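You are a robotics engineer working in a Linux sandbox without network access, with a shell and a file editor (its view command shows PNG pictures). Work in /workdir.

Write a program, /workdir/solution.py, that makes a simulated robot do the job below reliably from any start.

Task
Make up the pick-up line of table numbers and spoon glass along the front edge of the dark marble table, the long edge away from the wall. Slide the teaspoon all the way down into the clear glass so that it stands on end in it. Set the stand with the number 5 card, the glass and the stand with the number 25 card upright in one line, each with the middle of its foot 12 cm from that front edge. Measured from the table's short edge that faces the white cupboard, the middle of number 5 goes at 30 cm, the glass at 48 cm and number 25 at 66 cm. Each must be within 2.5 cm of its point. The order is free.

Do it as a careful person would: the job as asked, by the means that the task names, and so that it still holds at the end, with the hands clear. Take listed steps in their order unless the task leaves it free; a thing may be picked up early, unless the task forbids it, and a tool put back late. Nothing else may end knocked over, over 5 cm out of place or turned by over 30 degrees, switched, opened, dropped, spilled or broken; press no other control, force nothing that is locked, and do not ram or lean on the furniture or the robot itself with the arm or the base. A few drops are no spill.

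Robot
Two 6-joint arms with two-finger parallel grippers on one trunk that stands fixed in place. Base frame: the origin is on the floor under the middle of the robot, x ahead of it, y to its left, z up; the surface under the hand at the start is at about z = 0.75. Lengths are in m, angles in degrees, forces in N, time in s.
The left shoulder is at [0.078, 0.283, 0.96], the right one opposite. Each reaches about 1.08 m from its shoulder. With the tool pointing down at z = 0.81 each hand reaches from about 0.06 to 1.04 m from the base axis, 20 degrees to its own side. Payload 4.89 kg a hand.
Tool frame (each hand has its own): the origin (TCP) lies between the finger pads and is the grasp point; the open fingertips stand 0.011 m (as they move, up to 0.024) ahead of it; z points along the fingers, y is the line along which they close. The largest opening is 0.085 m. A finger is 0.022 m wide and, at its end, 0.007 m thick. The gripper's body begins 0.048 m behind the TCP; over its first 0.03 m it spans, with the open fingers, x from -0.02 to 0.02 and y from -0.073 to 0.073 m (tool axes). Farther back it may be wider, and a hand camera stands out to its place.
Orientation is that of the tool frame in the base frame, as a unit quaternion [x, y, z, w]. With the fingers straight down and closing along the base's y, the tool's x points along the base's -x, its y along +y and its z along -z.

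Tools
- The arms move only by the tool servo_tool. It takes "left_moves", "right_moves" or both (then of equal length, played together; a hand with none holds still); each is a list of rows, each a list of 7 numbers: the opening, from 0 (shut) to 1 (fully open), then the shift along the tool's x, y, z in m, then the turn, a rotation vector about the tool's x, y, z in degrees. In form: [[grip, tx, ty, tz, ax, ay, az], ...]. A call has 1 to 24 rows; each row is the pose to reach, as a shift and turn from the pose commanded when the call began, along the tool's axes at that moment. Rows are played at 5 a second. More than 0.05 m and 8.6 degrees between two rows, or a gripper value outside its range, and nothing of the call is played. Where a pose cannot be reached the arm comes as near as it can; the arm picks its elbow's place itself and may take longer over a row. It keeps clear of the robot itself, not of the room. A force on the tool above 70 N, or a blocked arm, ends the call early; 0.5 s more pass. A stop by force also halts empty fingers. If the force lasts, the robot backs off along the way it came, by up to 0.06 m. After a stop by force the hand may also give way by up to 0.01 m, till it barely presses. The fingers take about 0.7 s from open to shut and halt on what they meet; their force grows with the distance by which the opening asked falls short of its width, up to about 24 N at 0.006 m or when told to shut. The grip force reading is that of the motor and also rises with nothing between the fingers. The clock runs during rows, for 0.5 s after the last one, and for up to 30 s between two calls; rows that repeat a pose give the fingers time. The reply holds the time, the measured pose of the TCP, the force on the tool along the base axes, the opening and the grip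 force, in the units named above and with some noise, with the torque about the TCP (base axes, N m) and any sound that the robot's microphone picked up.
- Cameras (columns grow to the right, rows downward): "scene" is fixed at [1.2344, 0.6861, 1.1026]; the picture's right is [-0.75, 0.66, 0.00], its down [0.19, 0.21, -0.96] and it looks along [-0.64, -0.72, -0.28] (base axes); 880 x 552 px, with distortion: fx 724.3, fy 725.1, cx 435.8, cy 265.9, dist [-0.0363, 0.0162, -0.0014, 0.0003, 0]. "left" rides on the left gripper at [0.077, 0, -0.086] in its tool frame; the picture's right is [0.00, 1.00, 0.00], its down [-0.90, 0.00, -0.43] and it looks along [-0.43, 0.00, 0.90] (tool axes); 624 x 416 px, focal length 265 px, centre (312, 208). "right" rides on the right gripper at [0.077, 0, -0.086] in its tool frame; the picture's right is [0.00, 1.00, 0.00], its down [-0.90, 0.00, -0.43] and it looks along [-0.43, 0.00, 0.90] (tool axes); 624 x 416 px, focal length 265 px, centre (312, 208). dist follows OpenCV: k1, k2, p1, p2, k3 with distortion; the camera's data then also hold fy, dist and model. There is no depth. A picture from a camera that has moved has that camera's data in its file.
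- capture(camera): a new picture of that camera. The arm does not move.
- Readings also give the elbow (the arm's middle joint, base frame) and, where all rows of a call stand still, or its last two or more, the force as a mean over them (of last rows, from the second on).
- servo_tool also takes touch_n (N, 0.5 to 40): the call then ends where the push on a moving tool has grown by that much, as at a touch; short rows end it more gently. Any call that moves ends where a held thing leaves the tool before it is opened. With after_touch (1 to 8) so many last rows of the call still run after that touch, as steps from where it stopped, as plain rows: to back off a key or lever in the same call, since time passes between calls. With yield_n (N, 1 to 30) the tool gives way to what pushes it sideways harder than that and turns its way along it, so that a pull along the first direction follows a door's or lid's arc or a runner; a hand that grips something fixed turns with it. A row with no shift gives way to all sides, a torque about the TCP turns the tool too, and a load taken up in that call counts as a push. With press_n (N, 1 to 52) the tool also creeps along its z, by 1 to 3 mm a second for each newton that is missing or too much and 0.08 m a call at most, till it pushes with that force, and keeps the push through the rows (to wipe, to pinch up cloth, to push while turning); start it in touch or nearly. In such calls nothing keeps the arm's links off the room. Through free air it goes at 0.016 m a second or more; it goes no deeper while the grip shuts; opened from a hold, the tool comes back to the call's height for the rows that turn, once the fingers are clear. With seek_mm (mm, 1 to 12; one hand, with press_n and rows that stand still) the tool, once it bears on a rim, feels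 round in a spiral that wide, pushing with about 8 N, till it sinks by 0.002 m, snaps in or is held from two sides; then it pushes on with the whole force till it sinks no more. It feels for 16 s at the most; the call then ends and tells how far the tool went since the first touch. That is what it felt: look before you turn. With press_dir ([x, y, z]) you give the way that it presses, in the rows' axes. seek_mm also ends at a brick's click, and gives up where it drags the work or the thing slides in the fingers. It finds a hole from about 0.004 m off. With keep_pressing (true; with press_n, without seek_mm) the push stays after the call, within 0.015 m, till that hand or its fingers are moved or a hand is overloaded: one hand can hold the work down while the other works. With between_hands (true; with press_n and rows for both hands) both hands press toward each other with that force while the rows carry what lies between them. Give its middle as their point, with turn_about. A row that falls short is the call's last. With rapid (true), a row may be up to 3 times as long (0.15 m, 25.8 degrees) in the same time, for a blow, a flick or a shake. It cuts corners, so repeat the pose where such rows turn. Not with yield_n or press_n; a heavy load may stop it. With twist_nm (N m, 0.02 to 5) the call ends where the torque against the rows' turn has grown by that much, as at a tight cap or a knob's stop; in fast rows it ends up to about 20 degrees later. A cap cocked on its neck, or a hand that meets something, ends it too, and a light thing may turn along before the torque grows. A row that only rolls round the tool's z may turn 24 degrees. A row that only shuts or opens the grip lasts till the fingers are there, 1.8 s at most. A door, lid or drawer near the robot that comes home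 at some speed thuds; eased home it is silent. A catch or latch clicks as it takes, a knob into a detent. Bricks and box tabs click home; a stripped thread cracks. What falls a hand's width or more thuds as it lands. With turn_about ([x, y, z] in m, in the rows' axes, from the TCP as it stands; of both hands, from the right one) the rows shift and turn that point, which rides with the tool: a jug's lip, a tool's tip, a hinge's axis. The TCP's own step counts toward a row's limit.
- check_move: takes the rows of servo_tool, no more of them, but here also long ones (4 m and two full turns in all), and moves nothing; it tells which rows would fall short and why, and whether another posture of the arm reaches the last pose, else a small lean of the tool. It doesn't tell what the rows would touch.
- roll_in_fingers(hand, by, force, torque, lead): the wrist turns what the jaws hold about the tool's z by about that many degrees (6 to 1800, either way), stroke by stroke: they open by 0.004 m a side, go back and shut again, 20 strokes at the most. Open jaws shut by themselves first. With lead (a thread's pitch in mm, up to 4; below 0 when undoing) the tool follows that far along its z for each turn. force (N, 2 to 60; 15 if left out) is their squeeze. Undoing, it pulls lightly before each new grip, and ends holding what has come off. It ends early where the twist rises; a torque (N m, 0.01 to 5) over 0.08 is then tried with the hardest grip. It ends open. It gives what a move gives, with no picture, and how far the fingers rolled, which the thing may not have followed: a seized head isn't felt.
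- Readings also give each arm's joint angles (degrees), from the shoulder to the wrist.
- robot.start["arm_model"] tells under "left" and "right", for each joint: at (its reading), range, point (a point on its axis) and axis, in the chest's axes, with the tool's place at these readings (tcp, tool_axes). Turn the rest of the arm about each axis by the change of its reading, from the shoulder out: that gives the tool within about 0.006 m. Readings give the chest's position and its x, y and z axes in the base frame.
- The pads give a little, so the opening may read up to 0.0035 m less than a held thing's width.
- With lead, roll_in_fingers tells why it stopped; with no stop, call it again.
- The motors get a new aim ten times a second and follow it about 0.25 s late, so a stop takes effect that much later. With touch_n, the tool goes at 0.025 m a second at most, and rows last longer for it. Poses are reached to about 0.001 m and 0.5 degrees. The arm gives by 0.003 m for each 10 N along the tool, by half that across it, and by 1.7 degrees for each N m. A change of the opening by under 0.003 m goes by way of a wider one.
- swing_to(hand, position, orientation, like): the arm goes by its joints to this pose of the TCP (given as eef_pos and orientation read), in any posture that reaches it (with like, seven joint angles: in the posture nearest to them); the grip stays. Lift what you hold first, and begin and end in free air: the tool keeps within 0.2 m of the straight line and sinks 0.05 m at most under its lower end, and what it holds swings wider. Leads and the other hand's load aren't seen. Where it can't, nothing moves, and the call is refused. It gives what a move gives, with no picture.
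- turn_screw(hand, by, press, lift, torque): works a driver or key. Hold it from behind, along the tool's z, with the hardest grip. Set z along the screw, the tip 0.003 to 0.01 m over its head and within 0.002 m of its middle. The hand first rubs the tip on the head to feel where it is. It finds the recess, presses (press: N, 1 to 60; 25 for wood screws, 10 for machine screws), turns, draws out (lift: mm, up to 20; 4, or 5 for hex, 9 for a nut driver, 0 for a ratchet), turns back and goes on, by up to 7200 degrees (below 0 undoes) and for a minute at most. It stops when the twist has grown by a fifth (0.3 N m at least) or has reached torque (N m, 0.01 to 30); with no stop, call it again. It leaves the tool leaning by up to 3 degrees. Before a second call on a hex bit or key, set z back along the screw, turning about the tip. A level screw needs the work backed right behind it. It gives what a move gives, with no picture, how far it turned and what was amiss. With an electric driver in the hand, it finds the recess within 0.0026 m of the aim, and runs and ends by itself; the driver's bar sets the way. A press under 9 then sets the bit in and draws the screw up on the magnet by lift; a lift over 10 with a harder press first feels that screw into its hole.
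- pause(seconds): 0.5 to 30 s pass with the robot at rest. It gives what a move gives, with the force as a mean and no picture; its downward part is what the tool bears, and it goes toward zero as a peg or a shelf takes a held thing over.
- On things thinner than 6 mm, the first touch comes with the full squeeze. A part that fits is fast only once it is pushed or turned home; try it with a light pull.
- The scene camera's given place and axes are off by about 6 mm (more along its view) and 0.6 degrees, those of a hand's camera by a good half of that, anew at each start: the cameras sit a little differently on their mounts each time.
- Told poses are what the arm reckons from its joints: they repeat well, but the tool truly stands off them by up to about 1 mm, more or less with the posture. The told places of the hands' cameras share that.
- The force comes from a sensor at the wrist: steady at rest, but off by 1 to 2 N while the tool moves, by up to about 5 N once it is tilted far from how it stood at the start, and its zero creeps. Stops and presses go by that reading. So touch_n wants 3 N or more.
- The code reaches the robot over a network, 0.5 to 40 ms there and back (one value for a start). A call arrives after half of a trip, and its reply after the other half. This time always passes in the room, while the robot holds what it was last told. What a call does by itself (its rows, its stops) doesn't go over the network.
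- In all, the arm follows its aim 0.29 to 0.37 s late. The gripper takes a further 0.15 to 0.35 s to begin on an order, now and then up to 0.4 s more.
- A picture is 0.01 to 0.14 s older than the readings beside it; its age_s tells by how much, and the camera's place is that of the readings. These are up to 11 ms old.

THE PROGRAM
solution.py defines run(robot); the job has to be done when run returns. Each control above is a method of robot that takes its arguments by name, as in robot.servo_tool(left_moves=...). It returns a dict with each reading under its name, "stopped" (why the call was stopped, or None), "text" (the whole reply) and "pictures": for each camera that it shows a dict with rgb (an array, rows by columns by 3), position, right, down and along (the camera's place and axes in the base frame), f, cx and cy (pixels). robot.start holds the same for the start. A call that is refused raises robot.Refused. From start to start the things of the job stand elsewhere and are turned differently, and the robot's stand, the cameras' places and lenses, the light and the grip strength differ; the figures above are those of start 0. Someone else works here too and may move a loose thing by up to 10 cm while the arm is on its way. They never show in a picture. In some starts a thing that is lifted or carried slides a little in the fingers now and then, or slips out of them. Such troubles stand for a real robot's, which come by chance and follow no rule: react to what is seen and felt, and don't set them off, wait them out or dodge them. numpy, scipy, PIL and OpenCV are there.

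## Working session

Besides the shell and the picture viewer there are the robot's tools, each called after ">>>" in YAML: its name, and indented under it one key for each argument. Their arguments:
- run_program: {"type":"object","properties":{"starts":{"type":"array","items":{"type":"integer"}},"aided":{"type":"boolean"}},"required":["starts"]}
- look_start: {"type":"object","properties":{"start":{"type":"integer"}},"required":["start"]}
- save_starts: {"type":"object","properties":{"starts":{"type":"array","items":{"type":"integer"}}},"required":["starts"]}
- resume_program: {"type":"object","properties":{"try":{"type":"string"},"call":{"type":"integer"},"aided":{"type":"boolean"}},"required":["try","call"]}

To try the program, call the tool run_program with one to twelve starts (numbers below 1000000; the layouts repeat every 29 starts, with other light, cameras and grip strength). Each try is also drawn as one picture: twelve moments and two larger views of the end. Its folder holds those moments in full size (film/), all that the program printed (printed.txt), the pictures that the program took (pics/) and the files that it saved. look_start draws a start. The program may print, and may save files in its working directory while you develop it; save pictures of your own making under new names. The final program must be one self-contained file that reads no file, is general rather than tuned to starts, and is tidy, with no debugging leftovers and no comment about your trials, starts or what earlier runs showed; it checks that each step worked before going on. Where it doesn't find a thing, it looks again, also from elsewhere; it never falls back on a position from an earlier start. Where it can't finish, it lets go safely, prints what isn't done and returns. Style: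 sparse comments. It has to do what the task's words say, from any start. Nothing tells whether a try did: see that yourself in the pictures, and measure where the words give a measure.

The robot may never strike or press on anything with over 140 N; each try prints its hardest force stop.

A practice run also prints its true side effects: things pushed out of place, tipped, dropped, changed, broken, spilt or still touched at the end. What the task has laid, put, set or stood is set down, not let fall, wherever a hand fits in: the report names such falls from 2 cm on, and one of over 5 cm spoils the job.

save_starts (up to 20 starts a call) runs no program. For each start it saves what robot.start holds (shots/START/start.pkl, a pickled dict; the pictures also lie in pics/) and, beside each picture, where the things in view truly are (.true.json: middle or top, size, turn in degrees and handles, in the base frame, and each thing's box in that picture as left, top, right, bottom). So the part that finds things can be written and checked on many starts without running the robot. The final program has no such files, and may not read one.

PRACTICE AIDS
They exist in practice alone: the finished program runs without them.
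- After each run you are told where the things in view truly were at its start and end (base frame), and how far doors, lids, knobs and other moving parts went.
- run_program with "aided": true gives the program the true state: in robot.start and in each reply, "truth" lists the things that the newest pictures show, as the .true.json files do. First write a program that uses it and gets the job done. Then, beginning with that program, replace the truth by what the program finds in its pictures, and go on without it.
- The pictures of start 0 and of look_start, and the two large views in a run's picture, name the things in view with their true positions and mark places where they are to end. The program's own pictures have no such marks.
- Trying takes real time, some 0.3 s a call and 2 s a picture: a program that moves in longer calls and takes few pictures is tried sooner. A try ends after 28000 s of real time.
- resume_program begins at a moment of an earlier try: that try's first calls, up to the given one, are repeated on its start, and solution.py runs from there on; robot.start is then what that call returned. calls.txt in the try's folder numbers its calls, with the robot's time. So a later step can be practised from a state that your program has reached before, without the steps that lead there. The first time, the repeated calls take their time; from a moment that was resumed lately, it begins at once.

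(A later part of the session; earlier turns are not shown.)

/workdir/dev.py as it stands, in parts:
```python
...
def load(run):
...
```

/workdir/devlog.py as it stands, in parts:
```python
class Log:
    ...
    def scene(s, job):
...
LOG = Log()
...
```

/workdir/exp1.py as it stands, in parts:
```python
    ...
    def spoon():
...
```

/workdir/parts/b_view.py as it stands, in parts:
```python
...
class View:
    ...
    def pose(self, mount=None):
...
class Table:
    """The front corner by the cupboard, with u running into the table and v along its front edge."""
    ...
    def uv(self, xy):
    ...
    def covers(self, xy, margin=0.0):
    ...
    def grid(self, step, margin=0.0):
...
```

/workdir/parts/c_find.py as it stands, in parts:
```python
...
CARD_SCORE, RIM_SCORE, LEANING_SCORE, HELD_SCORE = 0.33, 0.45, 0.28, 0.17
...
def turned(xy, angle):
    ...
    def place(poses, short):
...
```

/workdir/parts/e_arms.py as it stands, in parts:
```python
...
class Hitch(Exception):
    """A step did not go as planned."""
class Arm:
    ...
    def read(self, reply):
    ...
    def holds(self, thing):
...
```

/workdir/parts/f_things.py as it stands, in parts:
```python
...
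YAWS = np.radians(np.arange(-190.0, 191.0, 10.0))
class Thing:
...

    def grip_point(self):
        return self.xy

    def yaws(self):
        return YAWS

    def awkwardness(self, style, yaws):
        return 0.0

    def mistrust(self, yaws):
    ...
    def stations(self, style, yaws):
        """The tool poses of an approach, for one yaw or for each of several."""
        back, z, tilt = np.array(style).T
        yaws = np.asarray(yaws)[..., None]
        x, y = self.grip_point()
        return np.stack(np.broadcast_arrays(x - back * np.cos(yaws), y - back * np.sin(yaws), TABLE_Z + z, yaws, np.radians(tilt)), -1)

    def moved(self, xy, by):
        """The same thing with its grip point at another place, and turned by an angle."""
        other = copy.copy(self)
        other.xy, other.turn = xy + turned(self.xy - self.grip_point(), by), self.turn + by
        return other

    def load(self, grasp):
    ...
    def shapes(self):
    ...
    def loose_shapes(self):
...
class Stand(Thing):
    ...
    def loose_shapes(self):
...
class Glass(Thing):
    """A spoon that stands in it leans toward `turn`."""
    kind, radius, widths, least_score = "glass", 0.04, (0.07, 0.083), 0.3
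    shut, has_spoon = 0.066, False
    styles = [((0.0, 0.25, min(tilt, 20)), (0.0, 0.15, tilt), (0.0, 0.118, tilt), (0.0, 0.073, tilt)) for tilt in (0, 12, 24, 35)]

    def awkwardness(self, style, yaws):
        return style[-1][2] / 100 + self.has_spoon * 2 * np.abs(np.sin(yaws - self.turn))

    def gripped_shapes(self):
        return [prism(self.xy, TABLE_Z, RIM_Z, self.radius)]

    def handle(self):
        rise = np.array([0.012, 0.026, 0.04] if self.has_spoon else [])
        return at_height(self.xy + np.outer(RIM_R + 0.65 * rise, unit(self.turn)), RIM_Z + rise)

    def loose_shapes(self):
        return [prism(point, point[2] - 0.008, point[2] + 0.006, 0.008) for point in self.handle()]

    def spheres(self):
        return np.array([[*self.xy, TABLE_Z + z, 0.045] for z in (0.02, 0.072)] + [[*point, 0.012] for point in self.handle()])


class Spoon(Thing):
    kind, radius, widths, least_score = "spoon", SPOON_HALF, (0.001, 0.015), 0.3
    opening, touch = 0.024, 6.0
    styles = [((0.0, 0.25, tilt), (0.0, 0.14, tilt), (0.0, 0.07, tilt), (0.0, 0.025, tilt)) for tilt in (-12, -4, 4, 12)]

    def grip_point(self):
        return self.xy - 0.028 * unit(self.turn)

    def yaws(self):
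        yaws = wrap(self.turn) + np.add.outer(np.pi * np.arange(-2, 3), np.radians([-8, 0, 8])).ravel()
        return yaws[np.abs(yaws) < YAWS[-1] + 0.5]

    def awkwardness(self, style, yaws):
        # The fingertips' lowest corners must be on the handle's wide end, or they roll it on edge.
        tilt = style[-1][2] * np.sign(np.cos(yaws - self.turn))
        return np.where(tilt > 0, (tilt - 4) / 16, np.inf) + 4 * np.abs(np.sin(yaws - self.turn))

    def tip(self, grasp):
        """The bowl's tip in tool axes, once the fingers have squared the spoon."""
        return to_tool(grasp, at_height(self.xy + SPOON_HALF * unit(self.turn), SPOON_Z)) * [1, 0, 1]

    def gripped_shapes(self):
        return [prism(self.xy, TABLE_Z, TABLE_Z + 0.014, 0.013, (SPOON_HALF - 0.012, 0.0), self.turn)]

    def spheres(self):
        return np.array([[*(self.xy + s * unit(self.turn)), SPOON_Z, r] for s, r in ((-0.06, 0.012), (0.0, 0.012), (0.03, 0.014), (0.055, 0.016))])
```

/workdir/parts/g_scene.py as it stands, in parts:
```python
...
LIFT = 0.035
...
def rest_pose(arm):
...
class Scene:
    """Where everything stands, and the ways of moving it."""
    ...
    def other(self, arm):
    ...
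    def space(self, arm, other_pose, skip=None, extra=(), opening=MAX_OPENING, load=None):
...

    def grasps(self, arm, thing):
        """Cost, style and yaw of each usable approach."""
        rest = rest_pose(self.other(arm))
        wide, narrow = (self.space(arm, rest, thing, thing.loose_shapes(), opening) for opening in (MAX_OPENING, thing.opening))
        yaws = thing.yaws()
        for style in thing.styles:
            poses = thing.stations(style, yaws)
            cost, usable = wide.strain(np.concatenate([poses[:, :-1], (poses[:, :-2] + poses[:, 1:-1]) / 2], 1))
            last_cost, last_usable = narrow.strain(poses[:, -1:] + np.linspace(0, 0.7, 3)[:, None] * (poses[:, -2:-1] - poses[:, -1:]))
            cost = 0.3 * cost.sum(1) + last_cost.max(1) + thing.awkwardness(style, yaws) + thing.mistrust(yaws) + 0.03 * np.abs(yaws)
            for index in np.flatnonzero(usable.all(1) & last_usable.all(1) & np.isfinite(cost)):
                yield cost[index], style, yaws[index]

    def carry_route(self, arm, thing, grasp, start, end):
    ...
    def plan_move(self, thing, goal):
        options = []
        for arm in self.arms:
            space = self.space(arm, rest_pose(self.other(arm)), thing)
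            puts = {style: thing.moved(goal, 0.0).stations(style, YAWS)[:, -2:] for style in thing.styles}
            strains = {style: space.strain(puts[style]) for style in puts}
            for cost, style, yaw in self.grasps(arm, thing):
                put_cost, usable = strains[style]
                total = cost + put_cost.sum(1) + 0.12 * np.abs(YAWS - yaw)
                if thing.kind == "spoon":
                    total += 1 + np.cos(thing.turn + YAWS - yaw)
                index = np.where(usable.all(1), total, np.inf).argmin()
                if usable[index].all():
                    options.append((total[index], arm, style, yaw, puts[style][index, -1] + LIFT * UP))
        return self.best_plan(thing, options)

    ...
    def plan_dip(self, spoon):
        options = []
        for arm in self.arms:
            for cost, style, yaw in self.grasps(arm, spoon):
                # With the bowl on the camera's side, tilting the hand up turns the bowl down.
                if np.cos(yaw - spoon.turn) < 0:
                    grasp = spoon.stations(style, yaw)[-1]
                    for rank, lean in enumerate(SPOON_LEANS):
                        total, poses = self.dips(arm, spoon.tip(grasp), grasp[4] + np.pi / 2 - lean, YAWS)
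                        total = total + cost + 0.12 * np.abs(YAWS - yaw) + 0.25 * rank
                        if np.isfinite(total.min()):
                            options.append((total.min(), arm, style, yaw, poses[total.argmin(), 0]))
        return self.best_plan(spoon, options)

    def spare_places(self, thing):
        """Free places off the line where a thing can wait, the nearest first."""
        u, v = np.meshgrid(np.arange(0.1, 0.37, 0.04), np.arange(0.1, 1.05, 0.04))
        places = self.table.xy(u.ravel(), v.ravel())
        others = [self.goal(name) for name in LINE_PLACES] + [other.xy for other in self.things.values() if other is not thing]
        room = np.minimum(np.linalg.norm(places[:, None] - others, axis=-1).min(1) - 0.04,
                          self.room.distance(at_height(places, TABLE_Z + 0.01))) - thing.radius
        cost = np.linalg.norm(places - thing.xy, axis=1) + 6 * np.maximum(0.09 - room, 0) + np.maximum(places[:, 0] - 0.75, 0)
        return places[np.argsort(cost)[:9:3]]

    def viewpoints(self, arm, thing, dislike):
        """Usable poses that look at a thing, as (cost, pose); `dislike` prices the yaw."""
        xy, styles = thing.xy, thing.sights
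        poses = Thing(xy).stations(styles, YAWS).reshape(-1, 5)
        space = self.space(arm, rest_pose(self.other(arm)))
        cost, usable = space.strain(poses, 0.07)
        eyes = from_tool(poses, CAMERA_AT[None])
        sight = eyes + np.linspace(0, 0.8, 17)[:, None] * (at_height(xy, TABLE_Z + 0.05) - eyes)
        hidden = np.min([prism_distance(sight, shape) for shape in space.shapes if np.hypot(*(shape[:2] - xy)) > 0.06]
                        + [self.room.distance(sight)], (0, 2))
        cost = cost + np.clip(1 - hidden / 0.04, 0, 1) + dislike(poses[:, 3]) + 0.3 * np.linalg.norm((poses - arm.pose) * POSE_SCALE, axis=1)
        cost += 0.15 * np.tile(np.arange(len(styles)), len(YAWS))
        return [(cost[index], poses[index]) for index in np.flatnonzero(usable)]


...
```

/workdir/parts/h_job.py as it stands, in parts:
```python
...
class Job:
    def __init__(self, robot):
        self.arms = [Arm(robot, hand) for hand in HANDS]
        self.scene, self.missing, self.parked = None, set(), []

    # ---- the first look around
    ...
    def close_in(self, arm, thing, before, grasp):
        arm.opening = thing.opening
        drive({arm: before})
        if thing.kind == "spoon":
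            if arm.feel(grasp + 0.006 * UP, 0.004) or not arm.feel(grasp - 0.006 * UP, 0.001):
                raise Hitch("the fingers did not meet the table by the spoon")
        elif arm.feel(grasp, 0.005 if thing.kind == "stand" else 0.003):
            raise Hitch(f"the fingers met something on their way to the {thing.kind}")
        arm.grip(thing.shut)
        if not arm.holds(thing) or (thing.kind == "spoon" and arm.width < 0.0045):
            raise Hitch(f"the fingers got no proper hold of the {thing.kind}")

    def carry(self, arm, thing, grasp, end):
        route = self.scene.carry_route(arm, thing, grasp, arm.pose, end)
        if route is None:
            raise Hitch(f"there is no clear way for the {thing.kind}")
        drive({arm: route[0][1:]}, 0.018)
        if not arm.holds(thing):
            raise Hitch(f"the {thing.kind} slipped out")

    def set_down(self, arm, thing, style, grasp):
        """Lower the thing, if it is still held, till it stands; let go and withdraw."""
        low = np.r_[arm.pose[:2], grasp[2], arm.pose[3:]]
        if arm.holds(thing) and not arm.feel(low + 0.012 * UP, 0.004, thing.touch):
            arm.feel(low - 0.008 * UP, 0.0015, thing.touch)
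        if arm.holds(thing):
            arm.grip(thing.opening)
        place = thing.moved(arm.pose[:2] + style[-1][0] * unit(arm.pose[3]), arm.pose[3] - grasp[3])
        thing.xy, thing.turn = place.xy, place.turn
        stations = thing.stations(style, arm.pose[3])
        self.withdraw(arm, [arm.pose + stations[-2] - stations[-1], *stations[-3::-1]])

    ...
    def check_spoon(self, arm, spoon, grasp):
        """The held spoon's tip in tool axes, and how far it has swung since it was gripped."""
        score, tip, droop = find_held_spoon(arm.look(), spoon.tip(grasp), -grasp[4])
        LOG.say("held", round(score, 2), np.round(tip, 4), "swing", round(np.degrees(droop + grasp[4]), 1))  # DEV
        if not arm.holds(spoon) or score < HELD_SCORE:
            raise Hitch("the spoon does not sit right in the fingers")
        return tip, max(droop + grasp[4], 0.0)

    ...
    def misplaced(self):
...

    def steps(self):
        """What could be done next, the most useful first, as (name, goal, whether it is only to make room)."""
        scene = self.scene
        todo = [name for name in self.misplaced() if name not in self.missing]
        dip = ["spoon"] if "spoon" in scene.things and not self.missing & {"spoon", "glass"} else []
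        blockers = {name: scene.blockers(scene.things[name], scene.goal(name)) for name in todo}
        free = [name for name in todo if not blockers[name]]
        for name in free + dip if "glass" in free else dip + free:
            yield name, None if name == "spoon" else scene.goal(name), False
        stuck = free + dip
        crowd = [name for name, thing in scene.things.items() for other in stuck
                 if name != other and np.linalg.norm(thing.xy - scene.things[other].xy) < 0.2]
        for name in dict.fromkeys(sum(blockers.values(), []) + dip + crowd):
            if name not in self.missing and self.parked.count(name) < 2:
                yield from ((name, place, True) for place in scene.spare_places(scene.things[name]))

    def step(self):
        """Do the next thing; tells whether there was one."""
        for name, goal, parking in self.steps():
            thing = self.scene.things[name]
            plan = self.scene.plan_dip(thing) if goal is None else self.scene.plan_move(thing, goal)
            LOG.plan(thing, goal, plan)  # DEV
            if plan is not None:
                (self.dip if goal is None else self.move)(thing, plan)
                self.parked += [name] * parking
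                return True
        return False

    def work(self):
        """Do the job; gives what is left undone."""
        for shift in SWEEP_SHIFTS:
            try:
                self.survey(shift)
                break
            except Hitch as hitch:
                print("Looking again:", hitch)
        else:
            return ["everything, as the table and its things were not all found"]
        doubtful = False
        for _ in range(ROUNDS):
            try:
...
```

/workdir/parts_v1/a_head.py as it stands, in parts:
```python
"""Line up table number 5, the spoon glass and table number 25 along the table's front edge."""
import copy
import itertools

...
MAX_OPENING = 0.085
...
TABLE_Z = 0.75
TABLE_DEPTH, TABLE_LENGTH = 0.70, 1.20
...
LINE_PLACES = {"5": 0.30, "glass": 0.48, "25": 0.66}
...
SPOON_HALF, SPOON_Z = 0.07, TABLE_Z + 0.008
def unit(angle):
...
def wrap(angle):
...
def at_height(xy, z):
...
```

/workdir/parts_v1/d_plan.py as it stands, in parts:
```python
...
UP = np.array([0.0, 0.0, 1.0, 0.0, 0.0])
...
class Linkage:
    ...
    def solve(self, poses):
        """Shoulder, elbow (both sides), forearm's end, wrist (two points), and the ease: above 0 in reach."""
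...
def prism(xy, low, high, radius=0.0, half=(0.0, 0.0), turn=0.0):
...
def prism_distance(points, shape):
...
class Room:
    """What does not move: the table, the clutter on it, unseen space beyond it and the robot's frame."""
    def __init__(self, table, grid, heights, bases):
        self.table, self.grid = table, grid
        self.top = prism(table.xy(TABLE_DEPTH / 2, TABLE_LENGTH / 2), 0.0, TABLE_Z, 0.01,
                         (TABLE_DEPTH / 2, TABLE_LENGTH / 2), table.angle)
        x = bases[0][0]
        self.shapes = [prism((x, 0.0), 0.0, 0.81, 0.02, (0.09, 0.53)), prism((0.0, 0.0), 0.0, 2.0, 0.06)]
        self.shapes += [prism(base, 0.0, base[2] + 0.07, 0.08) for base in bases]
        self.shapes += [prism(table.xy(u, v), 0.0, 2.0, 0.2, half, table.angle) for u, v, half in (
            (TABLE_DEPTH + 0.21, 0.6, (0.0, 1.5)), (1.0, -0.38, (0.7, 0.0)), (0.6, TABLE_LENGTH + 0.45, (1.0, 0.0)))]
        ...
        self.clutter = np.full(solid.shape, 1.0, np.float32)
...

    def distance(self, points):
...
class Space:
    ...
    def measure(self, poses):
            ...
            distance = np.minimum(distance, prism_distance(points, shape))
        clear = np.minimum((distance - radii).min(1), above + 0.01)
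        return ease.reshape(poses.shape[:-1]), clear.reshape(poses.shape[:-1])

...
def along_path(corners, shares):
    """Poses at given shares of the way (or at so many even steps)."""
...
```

View /workdir/m1.png

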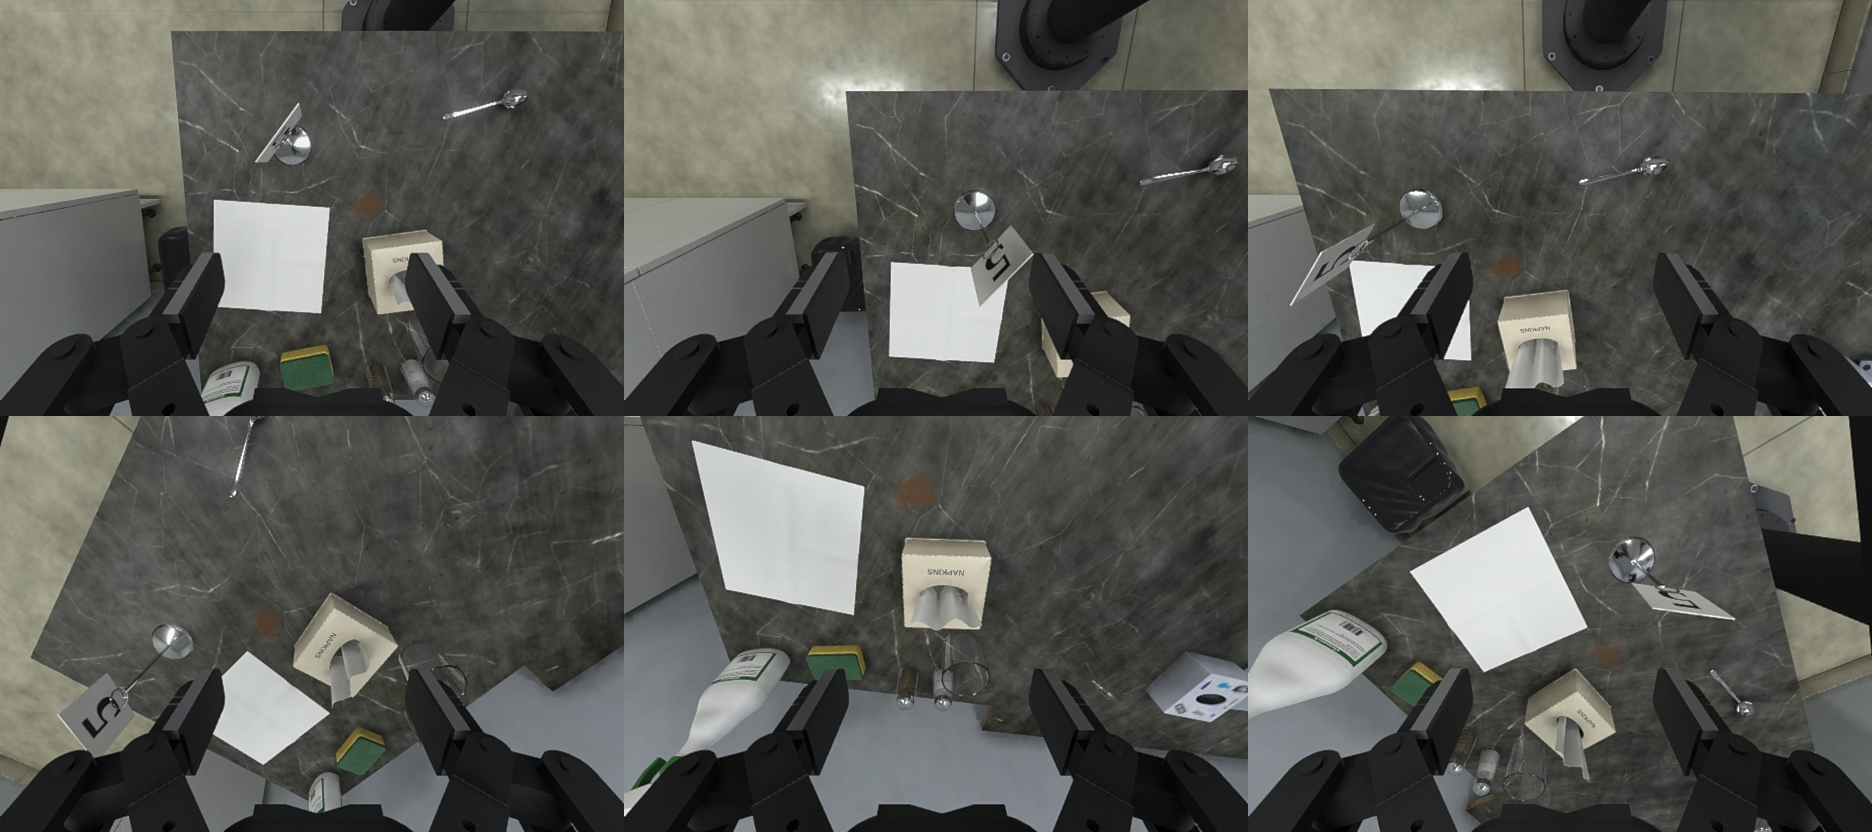

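```bash
cd /workdir && python - <<'E'
p='parts/d_plan.py'; s=open(p).read()
s=s.replace('''        x = bases[0][0]
''','''        # Small things along the wall hardly show, so that strip is entered only at need.
        self.doubtful = prism(table.xy(TABLE_DEPTH, TABLE_LENGTH / 2), 0.0, TABLE_Z + 0.1, 0.0, (0.105, TABLE_LENGTH / 2), table.angle)
        x = bases[0][0]
''')
s=s.replace('''        clear = np.minimum((distance - radii).min(1), above + 0.01)
''','''        doubt = (prism_distance(points, self.room.doubtful) - radii).min(1)
        clear = np.min([(distance - radii).min(1), above + 0.01, np.maximum(doubt, 0.007 + 0.03 * doubt)], 0)
''')
open(p,'w').write(s)
E
cat > t11.py <<'E'
# offline planning on the 29 surveyed scenes
from dev import *
SC=pickle.load(open('cache/scenes.pkl','rb'))
class FakeRobot:
    def __init__(s,start): s.start=start
def layout(s):
    e=SC[s]; table=Table(*e['table']); job=Job(FakeRobot(e['start']))
    K=dict(stand=Stand,glass=Glass,spoon=Spoon)
    job.scene=Scene(job.arms,table,Room(table,table.grid(0.005),e['heights'],[a.linkage.base for a in job.arms]),{n:K[k](xy,turn) for n,(k,xy,turn) in e['things'].items()})
    for a in job.arms: a.pose=rest_pose(a)
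    return job
def shove(job,name,rng):
    sc=job.scene; t=sc.things[name]
    for _ in range(100):
        xy=t.xy+rng.uniform(0.04,0.1)*unit(rng.uniform(0,6.283))
        pts=np.array([xy+s*unit(t.turn) for s in ((-.06,0,.06) if name=='spoon' else (0,))]); r=0.015 if name=='spoon' else t.radius
        if not sc.table.covers(pts,r+0.005).all() or sc.table.uv(xy)[0]>0.56: continue
        P=at_height(pts,TABLE_Z+0.005)
        d=min([sc.room.distance(P).min()]+[prism_distance(P,sh).min() for o in sc.things.values() if o is not t for sh in o.shapes()])
        if d>r+0.01: t.xy=xy; return
def simulate(job):
    sc=job.scene; out=[]
    for k in range(10):
        if not job.misplaced() and 'spoon' not in sc.things: return out,True
        for name,goal,parking in job.steps():
            t=time.time(); thing=sc.things[name]
            plan=sc.plan_dip(thing) if goal is None else sc.plan_move(thing,goal)
            if plan is None: out.append(f'{name} NOPLAN'+' park'*parking); continue
            c,arm,style,yaw,end=plan
            out.append(f"{name}{' PARK'*parking} {arm.hand[0]} c{c:.1f} t{style[-1][2]} y{np.degrees(yaw):.0f}>{np.degrees(end[3]):.0f}"+(f" {time.time()-t:.0f}s" if time.time()-t>6 else ''))
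            if goal is None:
                del sc.things['spoon']; sc.things['glass'].turn=end[3]; sc.things['glass'].has_spoon=True; out[-1]+=f' T{np.degrees(end[4]):.0f}'
            else: vars(thing).update(vars(thing.moved(goal,end[3]-yaw)))
            job.parked+=[name]*parking
            break
        else: return out,False
    return out,False
if __name__=='__main__':
    seed=int(sys.argv[1])
    for s in map(int,sys.argv[2:]):
        job=layout(s)
        if seed:
            rng=np.random.default_rng(seed*100+s)
            for n in job.scene.things: shove(job,n,rng)
        out,ok=simulate(job); print(s,ok,' | '.join(out),flush=True)
E
(python t11.py 0 $(seq 0 2 28) > o1.txt & python t11.py 0 $(seq 1 2 28) > o2.txt; wait); sort -n o1.txt o2.txt
```

```text
0 True spoon l c1.4 t-4 y61>-20 T68 | glass l c1.0 t24 y-20>50 | 5 r c0.2 t55 y90>90 | 25 l c0.2 t55 y-60>-60
1 True glass l c0.3 t0 y0>0 | spoon l c0.7 t-4 y50>10 T68 | 5 r c0.2 t55 y90>90 | 25 l c0.4 t55 y-100>-100
2 True glass l c0.1 t0 y0>0 | spoon l c1.0 t-4 y64>20 T68 | 5 r c0.1 t55 y30>30 | 25 l c0.3 t55 y-50>-50
3 True glass l c0.3 t0 y0>0 | spoon l c2.6 t-12 y151>20 T60 | 5 r c0.2 t55 y80>80 | 25 l c0.5 t55 y40>30
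4 True spoon l c0.7 t-4 y-95>-60 T68 | glass l c0.3 t12 y-60>-60 | 5 r c0.2 t55 y-20>-20 | 25 l c0.4 t55 y-40>-40
5 False glass l c0.4 t0 y0>0 | spoon NOPLAN | 5 r c0.1 t55 y0>0 | spoon NOPLAN | 25 l c0.4 t55 y-30>-30 | spoon NOPLAN | spoon NOPLAN park | spoon NOPLAN park | spoon NOPLAN park
6 True glass r c0.1 t0 y0>0 | spoon l c1.2 t-4 y135>10 T68 | 5 r c0.3 t55 y40>50 | 25 r c0.2 t55 y0>0
7 True spoon r c1.0 t-4 y127>40 T68 | glass r c0.6 t12 y40>40 | 5 r c0.3 t55 y50>50 | 25 l c0.3 t55 y-50>-50
8 True glass l c0.5 t24 y-30>-30 | spoon l c0.9 t-4 y78>10 T68 | 5 r c0.2 t55 y50>50 | 25 l c0.4 t55 y60>30
9 True glass r c0.1 t0 y0>0 | spoon l c0.7 t-4 y22>10 T68 | 5 r c0.2 t55 y100>100 | 25 l c0.3 t55 y-90>-90
10 True glass l c0.7 t24 y30>30 | spoon l c0.5 t-4 y21>20 T68 | 5 r c0.2 t55 y-30>-30 | 25 l c0.3 t55 y0>0
11 True glass l c0.9 t12 y-40>-40 | spoon l c1.4 t-4 y-121>-70 T68 | 5 r c0.2 t55 y-20>-20 | 25 l c0.2 t55 y30>30
12 True glass l c0.8 t24 y-10>-10 | spoon l c1.2 t-4 y133>10 T68 | 5 r c0.1 t55 y40>40 | 25 l c0.5 t55 y30>30
13 True glass l c0.3 t0 y-10>-10 | spoon l c0.7 t-4 y-125>-130 T68 | 5 r c0.3 t55 y90>90 | 25 l c0.4 t55 y20>20
14 True glass l c0.5 t12 y0>0 | spoon r c0.7 t-4 y62>60 T68 | 5 r c0.1 t55 y0>0 | 25 l c0.4 t55 y30>30
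15 False glass r c0.1 t0 y0>0 | spoon NOPLAN | 5 r c0.2 t55 y-10>-10 | spoon NOPLAN | 25 l c0.3 t55 y-100>-100 | spoon NOPLAN | spoon NOPLAN park | spoon NOPLAN park | spoon NOPLAN park
16 False glass NOPLAN | 5 l c0.2 t55 y-10>-10 | glass NOPLAN | 25 l c0.3 t55 y-40>-40 | glass NOPLAN | spoon NOPLAN | spoon NOPLAN park | spoon NOPLAN park | spoon NOPLAN park | 25 PARK r c0.2 t55 y-20>-20 | glass NOPLAN | 25 r c0.2 t55 y-20>-20 | glass NOPLAN | spoon NOPLAN | spoon NOPLAN park | spoon NOPLAN park | spoon NOPLAN park | 25 PARK r c0.2 t55 y-20>-20 | glass NOPLAN | 25 r c0.2 t55 y-20>-20 | glass NOPLAN | spoon NOPLAN | spoon NOPLAN park | spoon NOPLAN park | spoon NOPLAN park
17 True glass r c0.1 t0 y0>0 | spoon r c1.2 t-4 y90>60 T68 | 5 r c0.2 t55 y90>90 | 25 r c0.2 t55 y10>10
18 False glass l c0.3 t12 y-10>-10 | spoon NOPLAN | 5 r c0.4 t55 y-60>-30 | spoon NOPLAN | 25 l c0.3 t55 y-30>-30 | spoon NOPLAN | spoon NOPLAN park | spoon NOPLAN park | spoon NOPLAN park | 25 PARK l c0.2 t55 y-40>-40 | spoon NOPLAN | 25 l c0.2 t55 y-40>-40 | spoon NOPLAN | spoon NOPLAN park | spoon NOPLAN park | spoon NOPLAN park | 25 PARK l c0.2 t55 y-40>-40 | spoon NOPLAN | 25 l c0.2 t55 y-40>-40 | spoon NOPLAN | spoon NOPLAN park | spoon NOPLAN park | spoon NOPLAN park
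19 True glass r c0.1 t0 y0>0 | spoon r c0.9 t-4 y153>130 T68 | 5 l c0.1 t55 y0>0 | 25 l c0.3 t55 y-20>-20
20 True glass l c0.6 t24 y-20>-20 | spoon l c1.5 t-4 y26>10 T68 | 5 r c0.1 t55 y90>90 | 25 l c0.4 t55 y-60>-60
21 True glass r c0.2 t0 y0>0 | spoon l c0.6 t-4 y29>10 T68 | 5 r c0.3 t55 y-50>-30 | 25 l c0.2 t55 y-50>-50
22 True glass l c0.4 t0 y0>0 | spoon r c2.8 t-12 y78>70 T60 | 5 r c0.2 t55 y50>50 | 25 l c0.4 t55 y-30>-30
23 True glass l c0.4 t0 y0>0 | spoon l c0.6 t-4 y25>10 T68 | 5 r c0.2 t55 y10>10 | 25 l c0.5 t55 y50>30
24 False glass l c0.5 t0 y0>0 | spoon NOPLAN | 5 r c0.3 t65 y40>40 | spoon NOPLAN | 25 l c0.5 t55 y-50>-50 | spoon NOPLAN | spoon NOPLAN park | spoon NOPLAN park | spoon NOPLAN park | glass PARK r c0.5 t0 y0>0 | glass r c0.6 t0 y0>0 | spoon NOPLAN | spoon NOPLAN park | spoon NOPLAN park | spoon NOPLAN park | glass PARK r c0.5 t0 y0>0 | glass r c0.6 t0 y0>0 | spoon NOPLAN | spoon NOPLAN park | spoon NOPLAN park | spoon NOPLAN park
25 True spoon l c1.2 t-4 y-75>-70 T68 | glass r c3.4 t0 y-120>-120 | 5 r c0.3 t55 y80>100 | 25 l c0.6 t55 y-70>-110
26 True glass r c0.1 t0 y0>0 | spoon l c2.8 t-12 y159>80 T60 | 5 r c0.4 t55 y60>60 | 25 l c0.4 t55 y-60>-60
27 True glass r c0.2 t0 y0>0 | spoon l c1.4 t-4 y141>10 T68 | 5 r c0.3 t65 y-40>-30 | 25 r c0.1 t55 y-20>-20
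28 True glass l c0.7 t24 y-10>-10 | spoon l c0.6 t-4 y21>0 T68 | 5 l c0.3 t55 y10>10 | 25 r c0.3 t55 y10>10
```

```bash
cd /workdir && cat > t24.py <<'E'
from t11 import *
np.set_printoptions(precision=3)
def diag(job,name):
    sc=job.scene; thing=sc.things[name]
    print(name,thing.xy,np.degrees(thing.turn).round(),'uv',sc.table.uv(thing.xy))
    for arm in job.arms:
        rest=rest_pose(sc.other(arm))
        wide,narrow=(sc.space(arm,rest,thing,thing.loose_shapes(),o) for o in (MAX_OPENING,thing.opening))
        yaws=thing.yaws() if name=='spoon' else np.radians(np.arange(-40,41,20.))
        if name=='spoon': yaws=yaws[np.abs(np.sin(yaws-thing.turn))<0.01]
        for style in thing.styles:
            poses=thing.stations(style,yaws); e,c=wide.measure(poses); e2,c2=narrow.measure(poses[:,-1])
            for i,y in enumerate(yaws):
                if np.isfinite(np.atleast_1d(thing.awkwardness(style,yaws[i:i+1]))[0]) and e[i].max()>-0.5:
                    print(' ',arm.hand[0],'t',style[-1][2],'y',round(np.degrees(y)),'ease',e[i].round(2),'clear',c[i,:-1].round(3),c2[i].round(3))
if __name__=='__main__':
  for s in (5,15,18,24,16):
    job=layout(s); sc=job.scene
    print('==',s)
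    if s==16: diag(job,'glass')
    else:
        for n in ('5','25','glass'): sc.things[n].xy=sc.goal(n)
    diag(job,'spoon')
E
python t24.py
```

```text
== 5
spoon [0.877 0.   ] 198.0 uv [0.326 0.53 ]
== 15
spoon [0.948 0.289] 262.0 uv [0.399 0.818]
  l t -12 y 82 ease [-0.69  0.07  0.37  0.48] clear [0.159 0.066 0.034] 0.028
  l t -4 y 82 ease [-0.65  0.11  0.41  0.53] clear [0.159 0.066 0.038] 0.036
  l t 4 y -98 ease [-0.65  0.11  0.41  0.53] clear [0.159 0.066 0.038] 0.036
  l t 12 y -98 ease [-0.69  0.07  0.37  0.48] clear [0.159 0.066 0.034] 0.028
== 18
spoon [0.894 0.271] 122.0 uv [0.294 0.751]
  l t -12 y -58 ease [-0.82 -0.04  0.27  0.4 ] clear [0.12  0.101 0.083] 0.036
  l t -4 y -58 ease [-0.2   0.59  0.9   1.03] clear [0.12  0.099 0.073] 0.036
  l t 4 y 122 ease [-0.2   0.59  0.9   1.03] clear [0.12  0.099 0.073] 0.036
  l t 12 y 122 ease [-0.82 -0.04  0.27  0.4 ] clear [0.12  0.101 0.083] 0.036
== 24
spoon [ 0.878 -0.   ] 90.0 uv [0.278 0.53 ]
  r t -12 y -90 ease [-0.28  0.46  0.74  0.84] clear [0.107 0.04  0.025] 0.019
  r t -4 y -90 ease [-0.66  0.09  0.38  0.49] clear [0.105 0.044 0.034] 0.023
  r t 4 y 90 ease [-0.66  0.09  0.38  0.49] clear [0.105 0.044 0.034] 0.023
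  r t 12 y 90 ease [-0.28  0.46  0.74  0.84] clear [0.107 0.04  0.025] 0.019
== 16
glass [0.994 0.127] 0.0 uv [0.493 0.704]
  l t 12 y -40 ease [-1.33 -0.72 -0.58 -0.44] clear [0.132 0.073 0.05 ] 0.015
  l t 12 y -20 ease [-1.22 -0.62 -0.48 -0.34] clear [0.13  0.071 0.048] 0.014
  l t 12 y 0 ease [-1.28 -0.68 -0.54 -0.4 ] clear [0.128 0.07  0.049] 0.016
  l t 24 y -40 ease [-0.53  0.4   0.52  0.62] clear [0.126 0.073 0.06 ] 0.041
  l t 24 y -20 ease [-0.37  0.58  0.69  0.78] clear [0.124 0.085 0.073] 0.04
  l t 24 y 0 ease [-0.46  0.45  0.56  0.66] clear [0.121 0.089 0.068] 0.036
  l t 24 y 20 ease [-0.81  0.05  0.16  0.26] clear [0.121 0.076 0.057] 0.028
  l t 24 y 40 ease [-1.36 -0.58 -0.46 -0.35] clear [0.122 0.062 0.043] 0.015
  l t 35 y -40 ease [-0.53  1.28  1.35  1.4 ] clear [0.126 0.066 0.04 ] 0.007
  l t 35 y -20 ease [-0.37  1.49  1.56  1.6 ] clear [0.124 0.063 0.037] 0.006
  l t 35 y 0 ease [-0.46  1.31  1.38  1.42] clear [0.121 0.07  0.048] 0.023
  l t 35 y 20 ease [-0.81  0.76  0.83  0.88] clear [0.121 0.077 0.055] 0.023
  l t 35 y 40 ease [-1.36 -0.1  -0.01  0.05] clear [0.122 0.06  0.046] 0.025
spoon [0.612 0.007] 195.0 uv [0.111 0.584]
  r t -12 y 15 ease [2.16 2.9  2.9  2.9 ] clear [0.198 0.163 0.093] 0.036
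  r t -4 y 15 ease [2.9 2.9 2.9 2.9] clear [0.185 0.164 0.094] 0.036
  r t 4 y 195 ease [-0.03 -0.03 -0.03 -0.03] clear [0.185 0.164 0.094] 0.036
  r t 12 y 195 ease [-0.07 -0.07 -0.07 -0.07] clear [0.198 0.163 0.093] 0.036
  l t -12 y 15 ease [2.86 2.86 2.86 2.86] clear [0.204 0.153 0.092] 0.036
  l t -4 y 15 ease [2.9 2.9 2.9 2.9] clear [0.19  0.152 0.094] 0.036
  l t 4 y -165 ease [1.28 1.28 1.28 1.28] clear [0.19  0.152 0.094] 0.036
  l t 12 y -165 ease [1.18 1.18 1.18 1.18] clear [0.204 0.153 0.092] 0.036
```

```bash
cd /workdir && python - <<'E'
from t24 import *
job=layout(5); sc=job.scene; thing=sc.things['spoon']
for arm in job.arms:
    L=arm.linkage; print(L.base,L.upper,L.fore,L.offset,L.wrist,L.tool)
    for tilt in (-4,0,4,10,20):
        p=np.array([[*thing.grip_point(),0.775,np.radians(y),np.radians(tilt)] for y in (18,-162)])
        print(arm.hand,tilt,p[0,:2],L.solve(p)[1])
L=job.arms[1].linkage
for r in (1.0,1.02,1.04,1.06): print(r,L.solve(np.array([[r*np.cos(.349),r*np.sin(.349),0.81,0,0]]))[1])
m=SC[5]['start']['arm_model']['left']
for k in m: print(k,np.array(m[k]))
E
```

```text
[ 0.06 -0.42  0.96] 0.42494898849056495 0.3919578923822824 0.13398896000000002 0.10007268533595522 0.2420901555950149
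right -4 [0.904 0.009] [-1.14  -0.559]
right 0 [0.904 0.009] [-0.702 -0.702]
right 4 [0.904 0.009] [-0.276 -1.14 ]
right 10 [0.904 0.009] [ 0.337 -1.812]
right 20 [0.904 0.009] [ 1.26 -2.95]
[0.06 0.42 0.96] 0.42497318833664255 0.39195900151815904 -0.13400239999999997 0.10008962471586184 0.24202003861109112
left -4 [0.904 0.009] [-0.828 -0.197]
left 0 [0.904 0.009] [-0.507 -0.507]
left 4 [0.904 0.009] [-0.197 -0.828]
left 10 [0.904 0.009] [ 0.245 -1.326]
left 20 [0.904 0.009] [ 0.901 -2.184]
1.0 [0.815]
1.02 [0.359]
1.04 [-0.099]
1.06 [-0.558]
at [ -0.46   2.7    0.   107.97 110.69  89.98  -0.47]
range [[-170.  170.]
 [ -95.  112.]
 [   0.    0.]
 [   2.  164.]
 [ -66.  273.]
 [-170.  170.]
 [-175.  175.]]
point [[0.06  0.42  0.   ]
 [0.061 0.282 0.   ]
 [0.061 0.282 0.   ]
 [0.08  0.413 0.424]
 [0.447 0.416 0.286]
 [0.448 0.289 0.286]
 [0.548 0.29  0.186]]
axis [[ 0.     0.    -1.   ]
 [-0.008  1.     0.   ]
 [ 0.     0.     0.   ]
 [-0.008  1.     0.   ]
 [ 0.008 -1.     0.   ]
 [ 1.     0.008  0.   ]
 [-0.     0.     1.   ]]
slides [False False False False False False False]
tcp [0.548 0.29  0.044]
tool_axes [[-1.  0. -0.]
 [ 0.  1. -0.]
 [ 0. -0. -1.]]
```

```bash
cd /workdir && python - <<'E'
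p='parts/f_things.py'; s=open(p).read()
s=s.replace('''    def grip_point(self):
        return self.xy

    def yaws(self):
        return YAWS
''','''    def yaws(self):
        return YAWS

    def bearing(self, yaws):
        return yaws
''')
s=s.replace('''        x, y = self.grip_point()
        return np.stack(np.broadcast_arrays(x - back * np.cos(yaws), y - back * np.sin(yaws), TABLE_Z + z, yaws, np.radians(tilt)), -1)

    def moved(self, xy, by):
        """The same thing with its grip point at another place, and turned by an angle."""
        other = copy.copy(self)
        other.xy, other.turn = xy + turned(self.xy - self.grip_point(), by), self.turn + by
        return other
''','''        x, y = self.xy[0] - back * np.cos(self.bearing(yaws)), self.xy[1] - back * np.sin(self.bearing(yaws))
        return np.stack(np.broadcast_arrays(x, y, TABLE_Z + z, yaws, np.radians(tilt)), -1)

    def follow(self, grasp, pose):
        """Go with the hand from the pose of the grasp to another."""
        self.xy, self.turn = pose[:2] + turned(self.xy - grasp[:2], pose[3] - grasp[3]), self.turn + pose[3] - grasp[3]
''')
s=s.replace("styles = [((0.0, 0.25, min(tilt, 20)), (0.0, 0.15, tilt)","styles = [((tilt / 500, 0.25, tilt), (0.0, 0.15, tilt)")
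a=s.index('class Spoon'); b=s.index('    def tip(self, grasp)')
s=s[:a]+'''def spoon_styles(back, tilts):
    return [tuple((back, z, tilt) for z in heights) for tilt in tilts for heights in ((0.25, 0.14, 0.07, 0.025), (0.13, 0.07, 0.025))]


class Spoon(Thing):
    """Its bowl lies toward `turn`. It is moved about by the neck, and put into the glass by the handle."""
    kind, radius, widths, least_score = "spoon", SPOON_HALF, (0.001, 0.015), 0.3
    opening, touch = 0.024, 6.0
    styles, dip_styles = spoon_styles(-0.005, (4, 12, 20)), spoon_styles(0.028, (-4, -12))

    def yaws(self):
        yaws = wrap(self.turn) + np.add.outer(np.pi * np.arange(-2, 3), np.radians([-24, -8, 0, 8, 24])).ravel()
        return yaws[np.abs(yaws) < YAWS[-1] + 0.5]

    def bearing(self, yaws):
        return self.turn

    def awkwardness(self, style, yaws):
        return (abs(style[-1][2]) - 4) / 16 + 4 * np.abs(np.sin(yaws - self.turn)) + 0.3 * (style[0][1] < 0.2)

'''+s[b:]
open(p,'w').write(s)

p='parts/a_head.py'; s=open(p).read()
s=s.replace("import copy\n","import collections\n")
open(p,'w').write(s)

p='parts/g_scene.py'; s=open(p).read()
s=s.replace('''    def grasps(self, arm, thing):''','''    def without(self, name):
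        return Scene(self.arms, self.table, self.room, {key: thing for key, thing in self.things.items() if key != name})

    def grasps(self, arm, thing, styles):''')
s=s.replace('''        for style in thing.styles:
            poses = thing.stations(style, yaws)''','''        for style in styles:
            poses = thing.stations(style, yaws)''')
s=s.replace(' & np.isfinite(cost)):','):')
s=s.replace("thing.moved(goal, 0.0).stations(style, YAWS)","Thing(goal).stations(style, YAWS)")
s=s.replace("self.grasps(arm, thing):","self.grasps(arm, thing, thing.styles):")
s=s.replace("self.grasps(arm, spoon):","self.grasps(arm, spoon, spoon.dip_styles):")
s=s.replace("if np.cos(yaw - spoon.turn) < 0:","if np.cos(yaw - spoon.turn) < -0.95:")
s=s.replace('''    def spare_places(''','''    def plan(self, name, goal):
        """A plan for setting a thing down at a place or, with no place, for putting the spoon into the glass."""
        return self.plan_dip(self.things[name]) if goal is None else self.plan_move(self.things[name], goal)

    def spare_places(''')
open(p,'w').write(s)

p='parts/h_job.py'; s=open(p).read()
s=s.replace('''        if not arm.holds(thing) or (thing.kind == "spoon" and arm.width < 0.0045):
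            raise Hitch(f"the fingers got no proper hold of the {thing.kind}")
''','''        if not arm.holds(thing):
            raise Hitch(f"the fingers missed the {thing.kind}")
''')
s=s.replace('''        place = thing.moved(arm.pose[:2] + style[-1][0] * unit(arm.pose[3]), arm.pose[3] - grasp[3])
        thing.xy, thing.turn = place.xy, place.turn
''','''        thing.follow(grasp, arm.pose)
''')
s=s.replace('''        if not arm.holds(spoon) or score < HELD_SCORE:''','''        if not arm.holds(spoon) or arm.width < 0.0045 or score < HELD_SCORE:''')
a=s.index('    def steps(self)'); b=s.index('    def work(self)')
s=s[:a]+'''    def steps(self):
        """What could be done next, the most useful first, as (name, goal, for whose sake it is only set aside)."""
        scene = self.scene
        goals = {name: scene.goal(name) for name in self.misplaced() if name not in self.missing}
        blockers = {name: scene.blockers(scene.things[name], goal) for name, goal in goals.items()}
        if "spoon" in scene.things and not self.missing & {"spoon", "glass"}:
            goals["spoon"], blockers["spoon"] = None, []
        order = sorted((name for name in ("glass", "spoon", "5", "25") if name in goals),
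                       key=lambda name: (self.tries[name] // 4, name != self.next))
        for name in order:
            if not blockers[name]:
                yield name, goals[name], None
            if name == "spoon" and blockers.get("glass", ["spoon"]) == ["spoon"]:
                yield from self.asides(name, name)
        for name in order:
            for other in blockers[name] + ["spoon"] * (name == "spoon"):
                yield from self.asides(other, name)
        for name in order:
            goal = scene.spare_places(scene.things[name])[0] if name == "spoon" else goals[name]
            for other in scene.things:
                if other != name and not blockers[name] and scene.without(other).plan(name, goal):
                    yield from self.asides(other, name)

    def asides(self, name, for_name):
        if name in self.missing or self.set_aside[name] >= 3:
            return []
        return [(name, place, for_name) for place in self.scene.spare_places(self.scene.things[name])]

    def step(self):
        """Do the next thing; tells whether there was one."""
        for name, goal, for_name in self.steps():
            plan = self.scene.plan(name, goal)
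            LOG.plan(self.scene.things[name], goal, plan)  # DEV
            if plan is not None:
                self.tries[name] += 1
                (self.dip if goal is None else self.move)(self.scene.things[name], plan)
                self.set_aside[name] += for_name is not None
                self.next = for_name
                return True
        return False

'''+s[b:]
s=s.replace("        self.scene, self.missing, self.parked = None, set(), []\n","        self.scene, self.missing, self.next = None, set(), None\n        self.tries, self.set_aside = collections.Counter(), collections.Counter()\n")
open(p,'w').write(s)

p='t11.py'; s=open(p).read()
s=s.replace("plan=sc.plan_dip(thing) if goal is None else sc.plan_move(thing,goal)","plan=sc.plan(name,goal); job.next=parking; parking=parking is not None")
s=s.replace("else: vars(thing).update(vars(thing.moved(goal,end[3]-yaw)))","else: thing.follow(thing.stations(style,yaw)[-1],end)")
s=s.replace("job.parked+=[name]*parking","job.set_aside[name]+=parking")
s=s.replace("""t{style[-1][2]} y""","""t{style[-1][2]}{'low'*(len(style)<4)} y""")
open(p,'w').write(s)
E
(python t11.py 0 $(seq 0 2 28) > o1.txt 2>&1 & python t11.py 0 $(seq 1 2 28) > o2.txt 2>&1; wait); sort -n o1.txt o2.txt | sed 's/ | \(5\|25\) [lr] c0\.[0-9] t55 y[-0-9>]*//g'
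```

```text
0 True spoon l c1.4 t-4 y61>-20 T68 | glass l c0.9 t24 y-20>50
1 True glass l c0.3 t0 y0>0 | spoon l c0.7 t-4 y50>10 T68
2 True glass l c0.1 t0 y0>0 | spoon l c1.0 t-4 y64>20 T68
3 True glass l c0.3 t0 y0>0 | spoon l c2.1 t-12low y143>20 T60
4 True spoon l c0.7 t-4 y-95>-60 T68 | glass l c0.3 t12 y-60>-60
5 False glass l c0.4 t0 y0>0 | spoon NOPLAN | spoon PARK l c1.6 t4low y18>10 | spoon NOPLAN | spoon PARK l c0.4 t4low y10>10 | spoon NOPLAN | spoon PARK l c0.4 t4low y10>10 | spoon NOPLAN | spoon NOPLAN | spoon NOPLAN | glass PARK r c0.5 t0 y-20>-20 | spoon NOPLAN | glass r c0.7 t0 y0>0 | spoon NOPLAN | glass PARK r c0.5 t0 y-20>-20 | spoon NOPLAN | glass r c0.7 t0 y0>0
6 True glass r c0.1 t0 y0>0 | spoon l c1.2 t-4 y135>10 T68
7 True spoon r c1.0 t-4 y127>40 T68 | glass r c0.6 t12 y40>40
8 True glass l c0.5 t24 y-30>-30 | spoon l c0.9 t-4 y78>10 T68
9 True glass r c0.1 t0 y0>0 | spoon l c0.7 t-4 y22>10 T68
10 True glass l c0.6 t12 y0>0 | spoon l c0.5 t-4 y21>20 T68
11 True glass l c0.8 t12 y-40>-40 | spoon l c1.4 t-4 y-121>-70 T68
12 True glass l c0.7 t24 y-10>-10 | spoon l c1.2 t-4 y133>10 T68
13 True glass l c0.3 t0 y-10>-10 | spoon l c0.7 t-4 y-125>-130 T68
14 True glass l c0.5 t12 y0>0 | spoon r c0.7 t-4 y62>60 T68
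15 True glass r c0.1 t0 y0>0 | spoon l c1.5 t-4low y82>10 T68
16 True glass l c0.8 t24 y-20>-20 | spoon r c1.2 t-4 y15>10 T68 | 5 l c0.4 t65 y-20>-20
17 True glass r c0.1 t0 y0>0 | spoon r c1.2 t-4 y90>60 T68
18 True glass l c0.3 t12 y0>0 | spoon l c0.9 t-4low y-58>-60 T68
19 True glass r c0.1 t0 y0>0 | spoon r c0.9 t-4 y153>130 T68
20 True glass l c0.6 t24 y0>0 | spoon l c1.5 t-4 y26>10 T68
21 True glass r c0.2 t0 y0>0 | spoon l c0.6 t-4 y29>10 T68
22 True glass l c0.4 t0 y0>0 | spoon r c2.8 t-12 y78>70 T60
23 True glass l c0.4 t0 y0>0 | spoon l c0.6 t-4 y25>10 T68
24 True glass l c0.5 t0 y0>0 | spoon r c2.1 t-4low y-90>-20 T68 | 5 r c0.3 t65 y40>40
25 True spoon l c1.2 t-4 y-75>-70 T68 | glass r c3.4 t0 y-120>-120
26 True glass r c0.1 t0 y0>0 | spoon r c2.5 t-12low y175>140 T60
27 True glass r c0.2 t0 y0>0 | spoon l c1.4 t-4 y141>10 T68 | 5 r c0.3 t65 y-40>-30
28 True glass l c0.7 t24 y0>0 | spoon l c0.6 t-4 y21>0 T68
```

```bash
cd /workdir && python - <<'E'
p='parts/g_scene.py'; s=open(p).read()
a=s.index('    def spare_places('); b=s.index('    def viewpoints(')
s=s[:a]+'''    def spare_places(self, thing):
        """Free places within easy reach where a thing can wait, the nearest first."""
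        u, v = np.meshgrid(np.arange(0.1, 0.37, 0.04), np.arange(0.1, 1.05, 0.04))
        places = self.table.xy(u.ravel(), v.ravel())
        others = [self.goal(name) for name in (["glass"] if thing.kind == "spoon" else LINE_PLACES)]
        others += [other.xy for other in self.things.values() if other is not thing]
        room = np.minimum(np.linalg.norm(places[:, None] - others, axis=-1).min(1) - 0.04,
                          self.room.distance(at_height(places, TABLE_Z + 0.01))) - thing.radius
        above = np.c_[places + (0.05, 0.0), np.tile([TABLE_Z + 0.25, 0.0, 0.0], (len(places), 1))]
        ease = np.max([arm.linkage.solve(above)[1] for arm in self.arms], 0)
        cost = np.linalg.norm(places - thing.xy, axis=1) + 6 * np.maximum(0.09 - room, 0) + 0.2 * np.maximum(1 - ease, 0)
        return places[np.argsort(cost)[:9:3]]

'''+s[b:]
open(p,'w').write(s)
p='t11.py'; s=open(p).read()
s=s.replace("""            if goal is None:
                del""","""            if c>1.3:
                rest=rest_pose(sc.other(arm)); P=thing.stations(style,yaw); e,cl=sc.space(arm,rest,thing,thing.loose_shapes()).measure(P[:-1]); c2=sc.space(arm,rest,thing,thing.loose_shapes(),thing.opening).measure(P[-1:])[1]
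                R=sc.carry_route(arm,thing,P[-1],P[-1]+LIFT*UP,end); Q=along_path(R[0],100); e3,c3=sc.space(arm,rest,thing,opening=thing.widths[1],load=thing.load(P[-1])).measure(Q)
                out[-1]+=f" [e{e.min():.1f} c{1e3*cl.min():.0f}/{1e3*c2[0]:.0f} route{R[1]:.1f} e{e3.min():.1f} c{1e3*c3.min():.0f} z{Q[:,2].max():.2f}]"
            if goal is None:
                del""")
open(p,'w').write(s)
E
(python t11.py 0 0 3 5 11 15 > o1.txt 2>&1 & python t11.py 0 20 22 24 25 26 27 > o2.txt 2>&1; wait); sort -n o1.txt o2.txt | sed 's/ | \(5\|25\) [lr] c0\.[0-9] t55 y[-0-9>]*//g'
```

```text
0 True spoon l c1.4 t-4 y61>-20 [e1.7 c56/15 route0.8 e0.9 c34 z0.98] T68 | glass l c0.9 t24 y-20>50
3 True glass l c0.3 t0 y0>0 | spoon l c2.1 t-12low y143>20 [e0.7 c74/36 route0.9 e1.0 c38 z0.98] T60
5 True glass l c0.4 t0 y0>0 | spoon NOPLAN | spoon PARK l c1.6 t4low y18>10 [e0.1 c12/17 route0.2 e0.3 c17 z0.81] | spoon l c0.5 t-4 y10>10 T68
11 True glass l c0.8 t12 y-40>-40 | spoon l c1.4 t-4 y-121>-70 [e0.5 c32/13 route0.7 e0.9 c22 z0.98] T68
15 True glass r c0.1 t0 y0>0 | spoon l c1.5 t-4low y82>10 [e0.2 c38/31 route0.8 e0.4 c38 z0.98] T68
20 True glass l c0.6 t24 y0>0 | spoon l c1.5 t-4 y26>10 [e0.8 c14/20 route0.7 e1.0 c17 z0.98] T68
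22 True glass l c0.4 t0 y0>0 | spoon r c2.8 t-12 y78>70 [e0.5 c4/14 route0.6 e0.9 c23 z0.98] T60
24 True glass l c0.5 t0 y0>0 | spoon r c2.1 t-4low y-90>-20 [e0.1 c34/7 route0.7 e0.4 c33 z0.98] T68 | 5 r c0.3 t65 y40>40
25 True spoon l c1.2 t-4 y-75>-70 T68 | glass r c3.4 t0 y-120>-120 [e1.0 c13/7 route0.8 e1.1 c10 z0.86]
26 True glass r c0.1 t0 y0>0 | spoon r c2.5 t-12low y175>140 [e0.0 c93/36 route0.6 e0.2 c38 z0.98] T60
27 True glass r c0.2 t0 y0>0 | spoon l c1.4 t-4 y141>10 [e1.5 c94/36 route1.0 e0.5 c38 z0.98] T68 | 5 r c0.3 t65 y-40>-30
```

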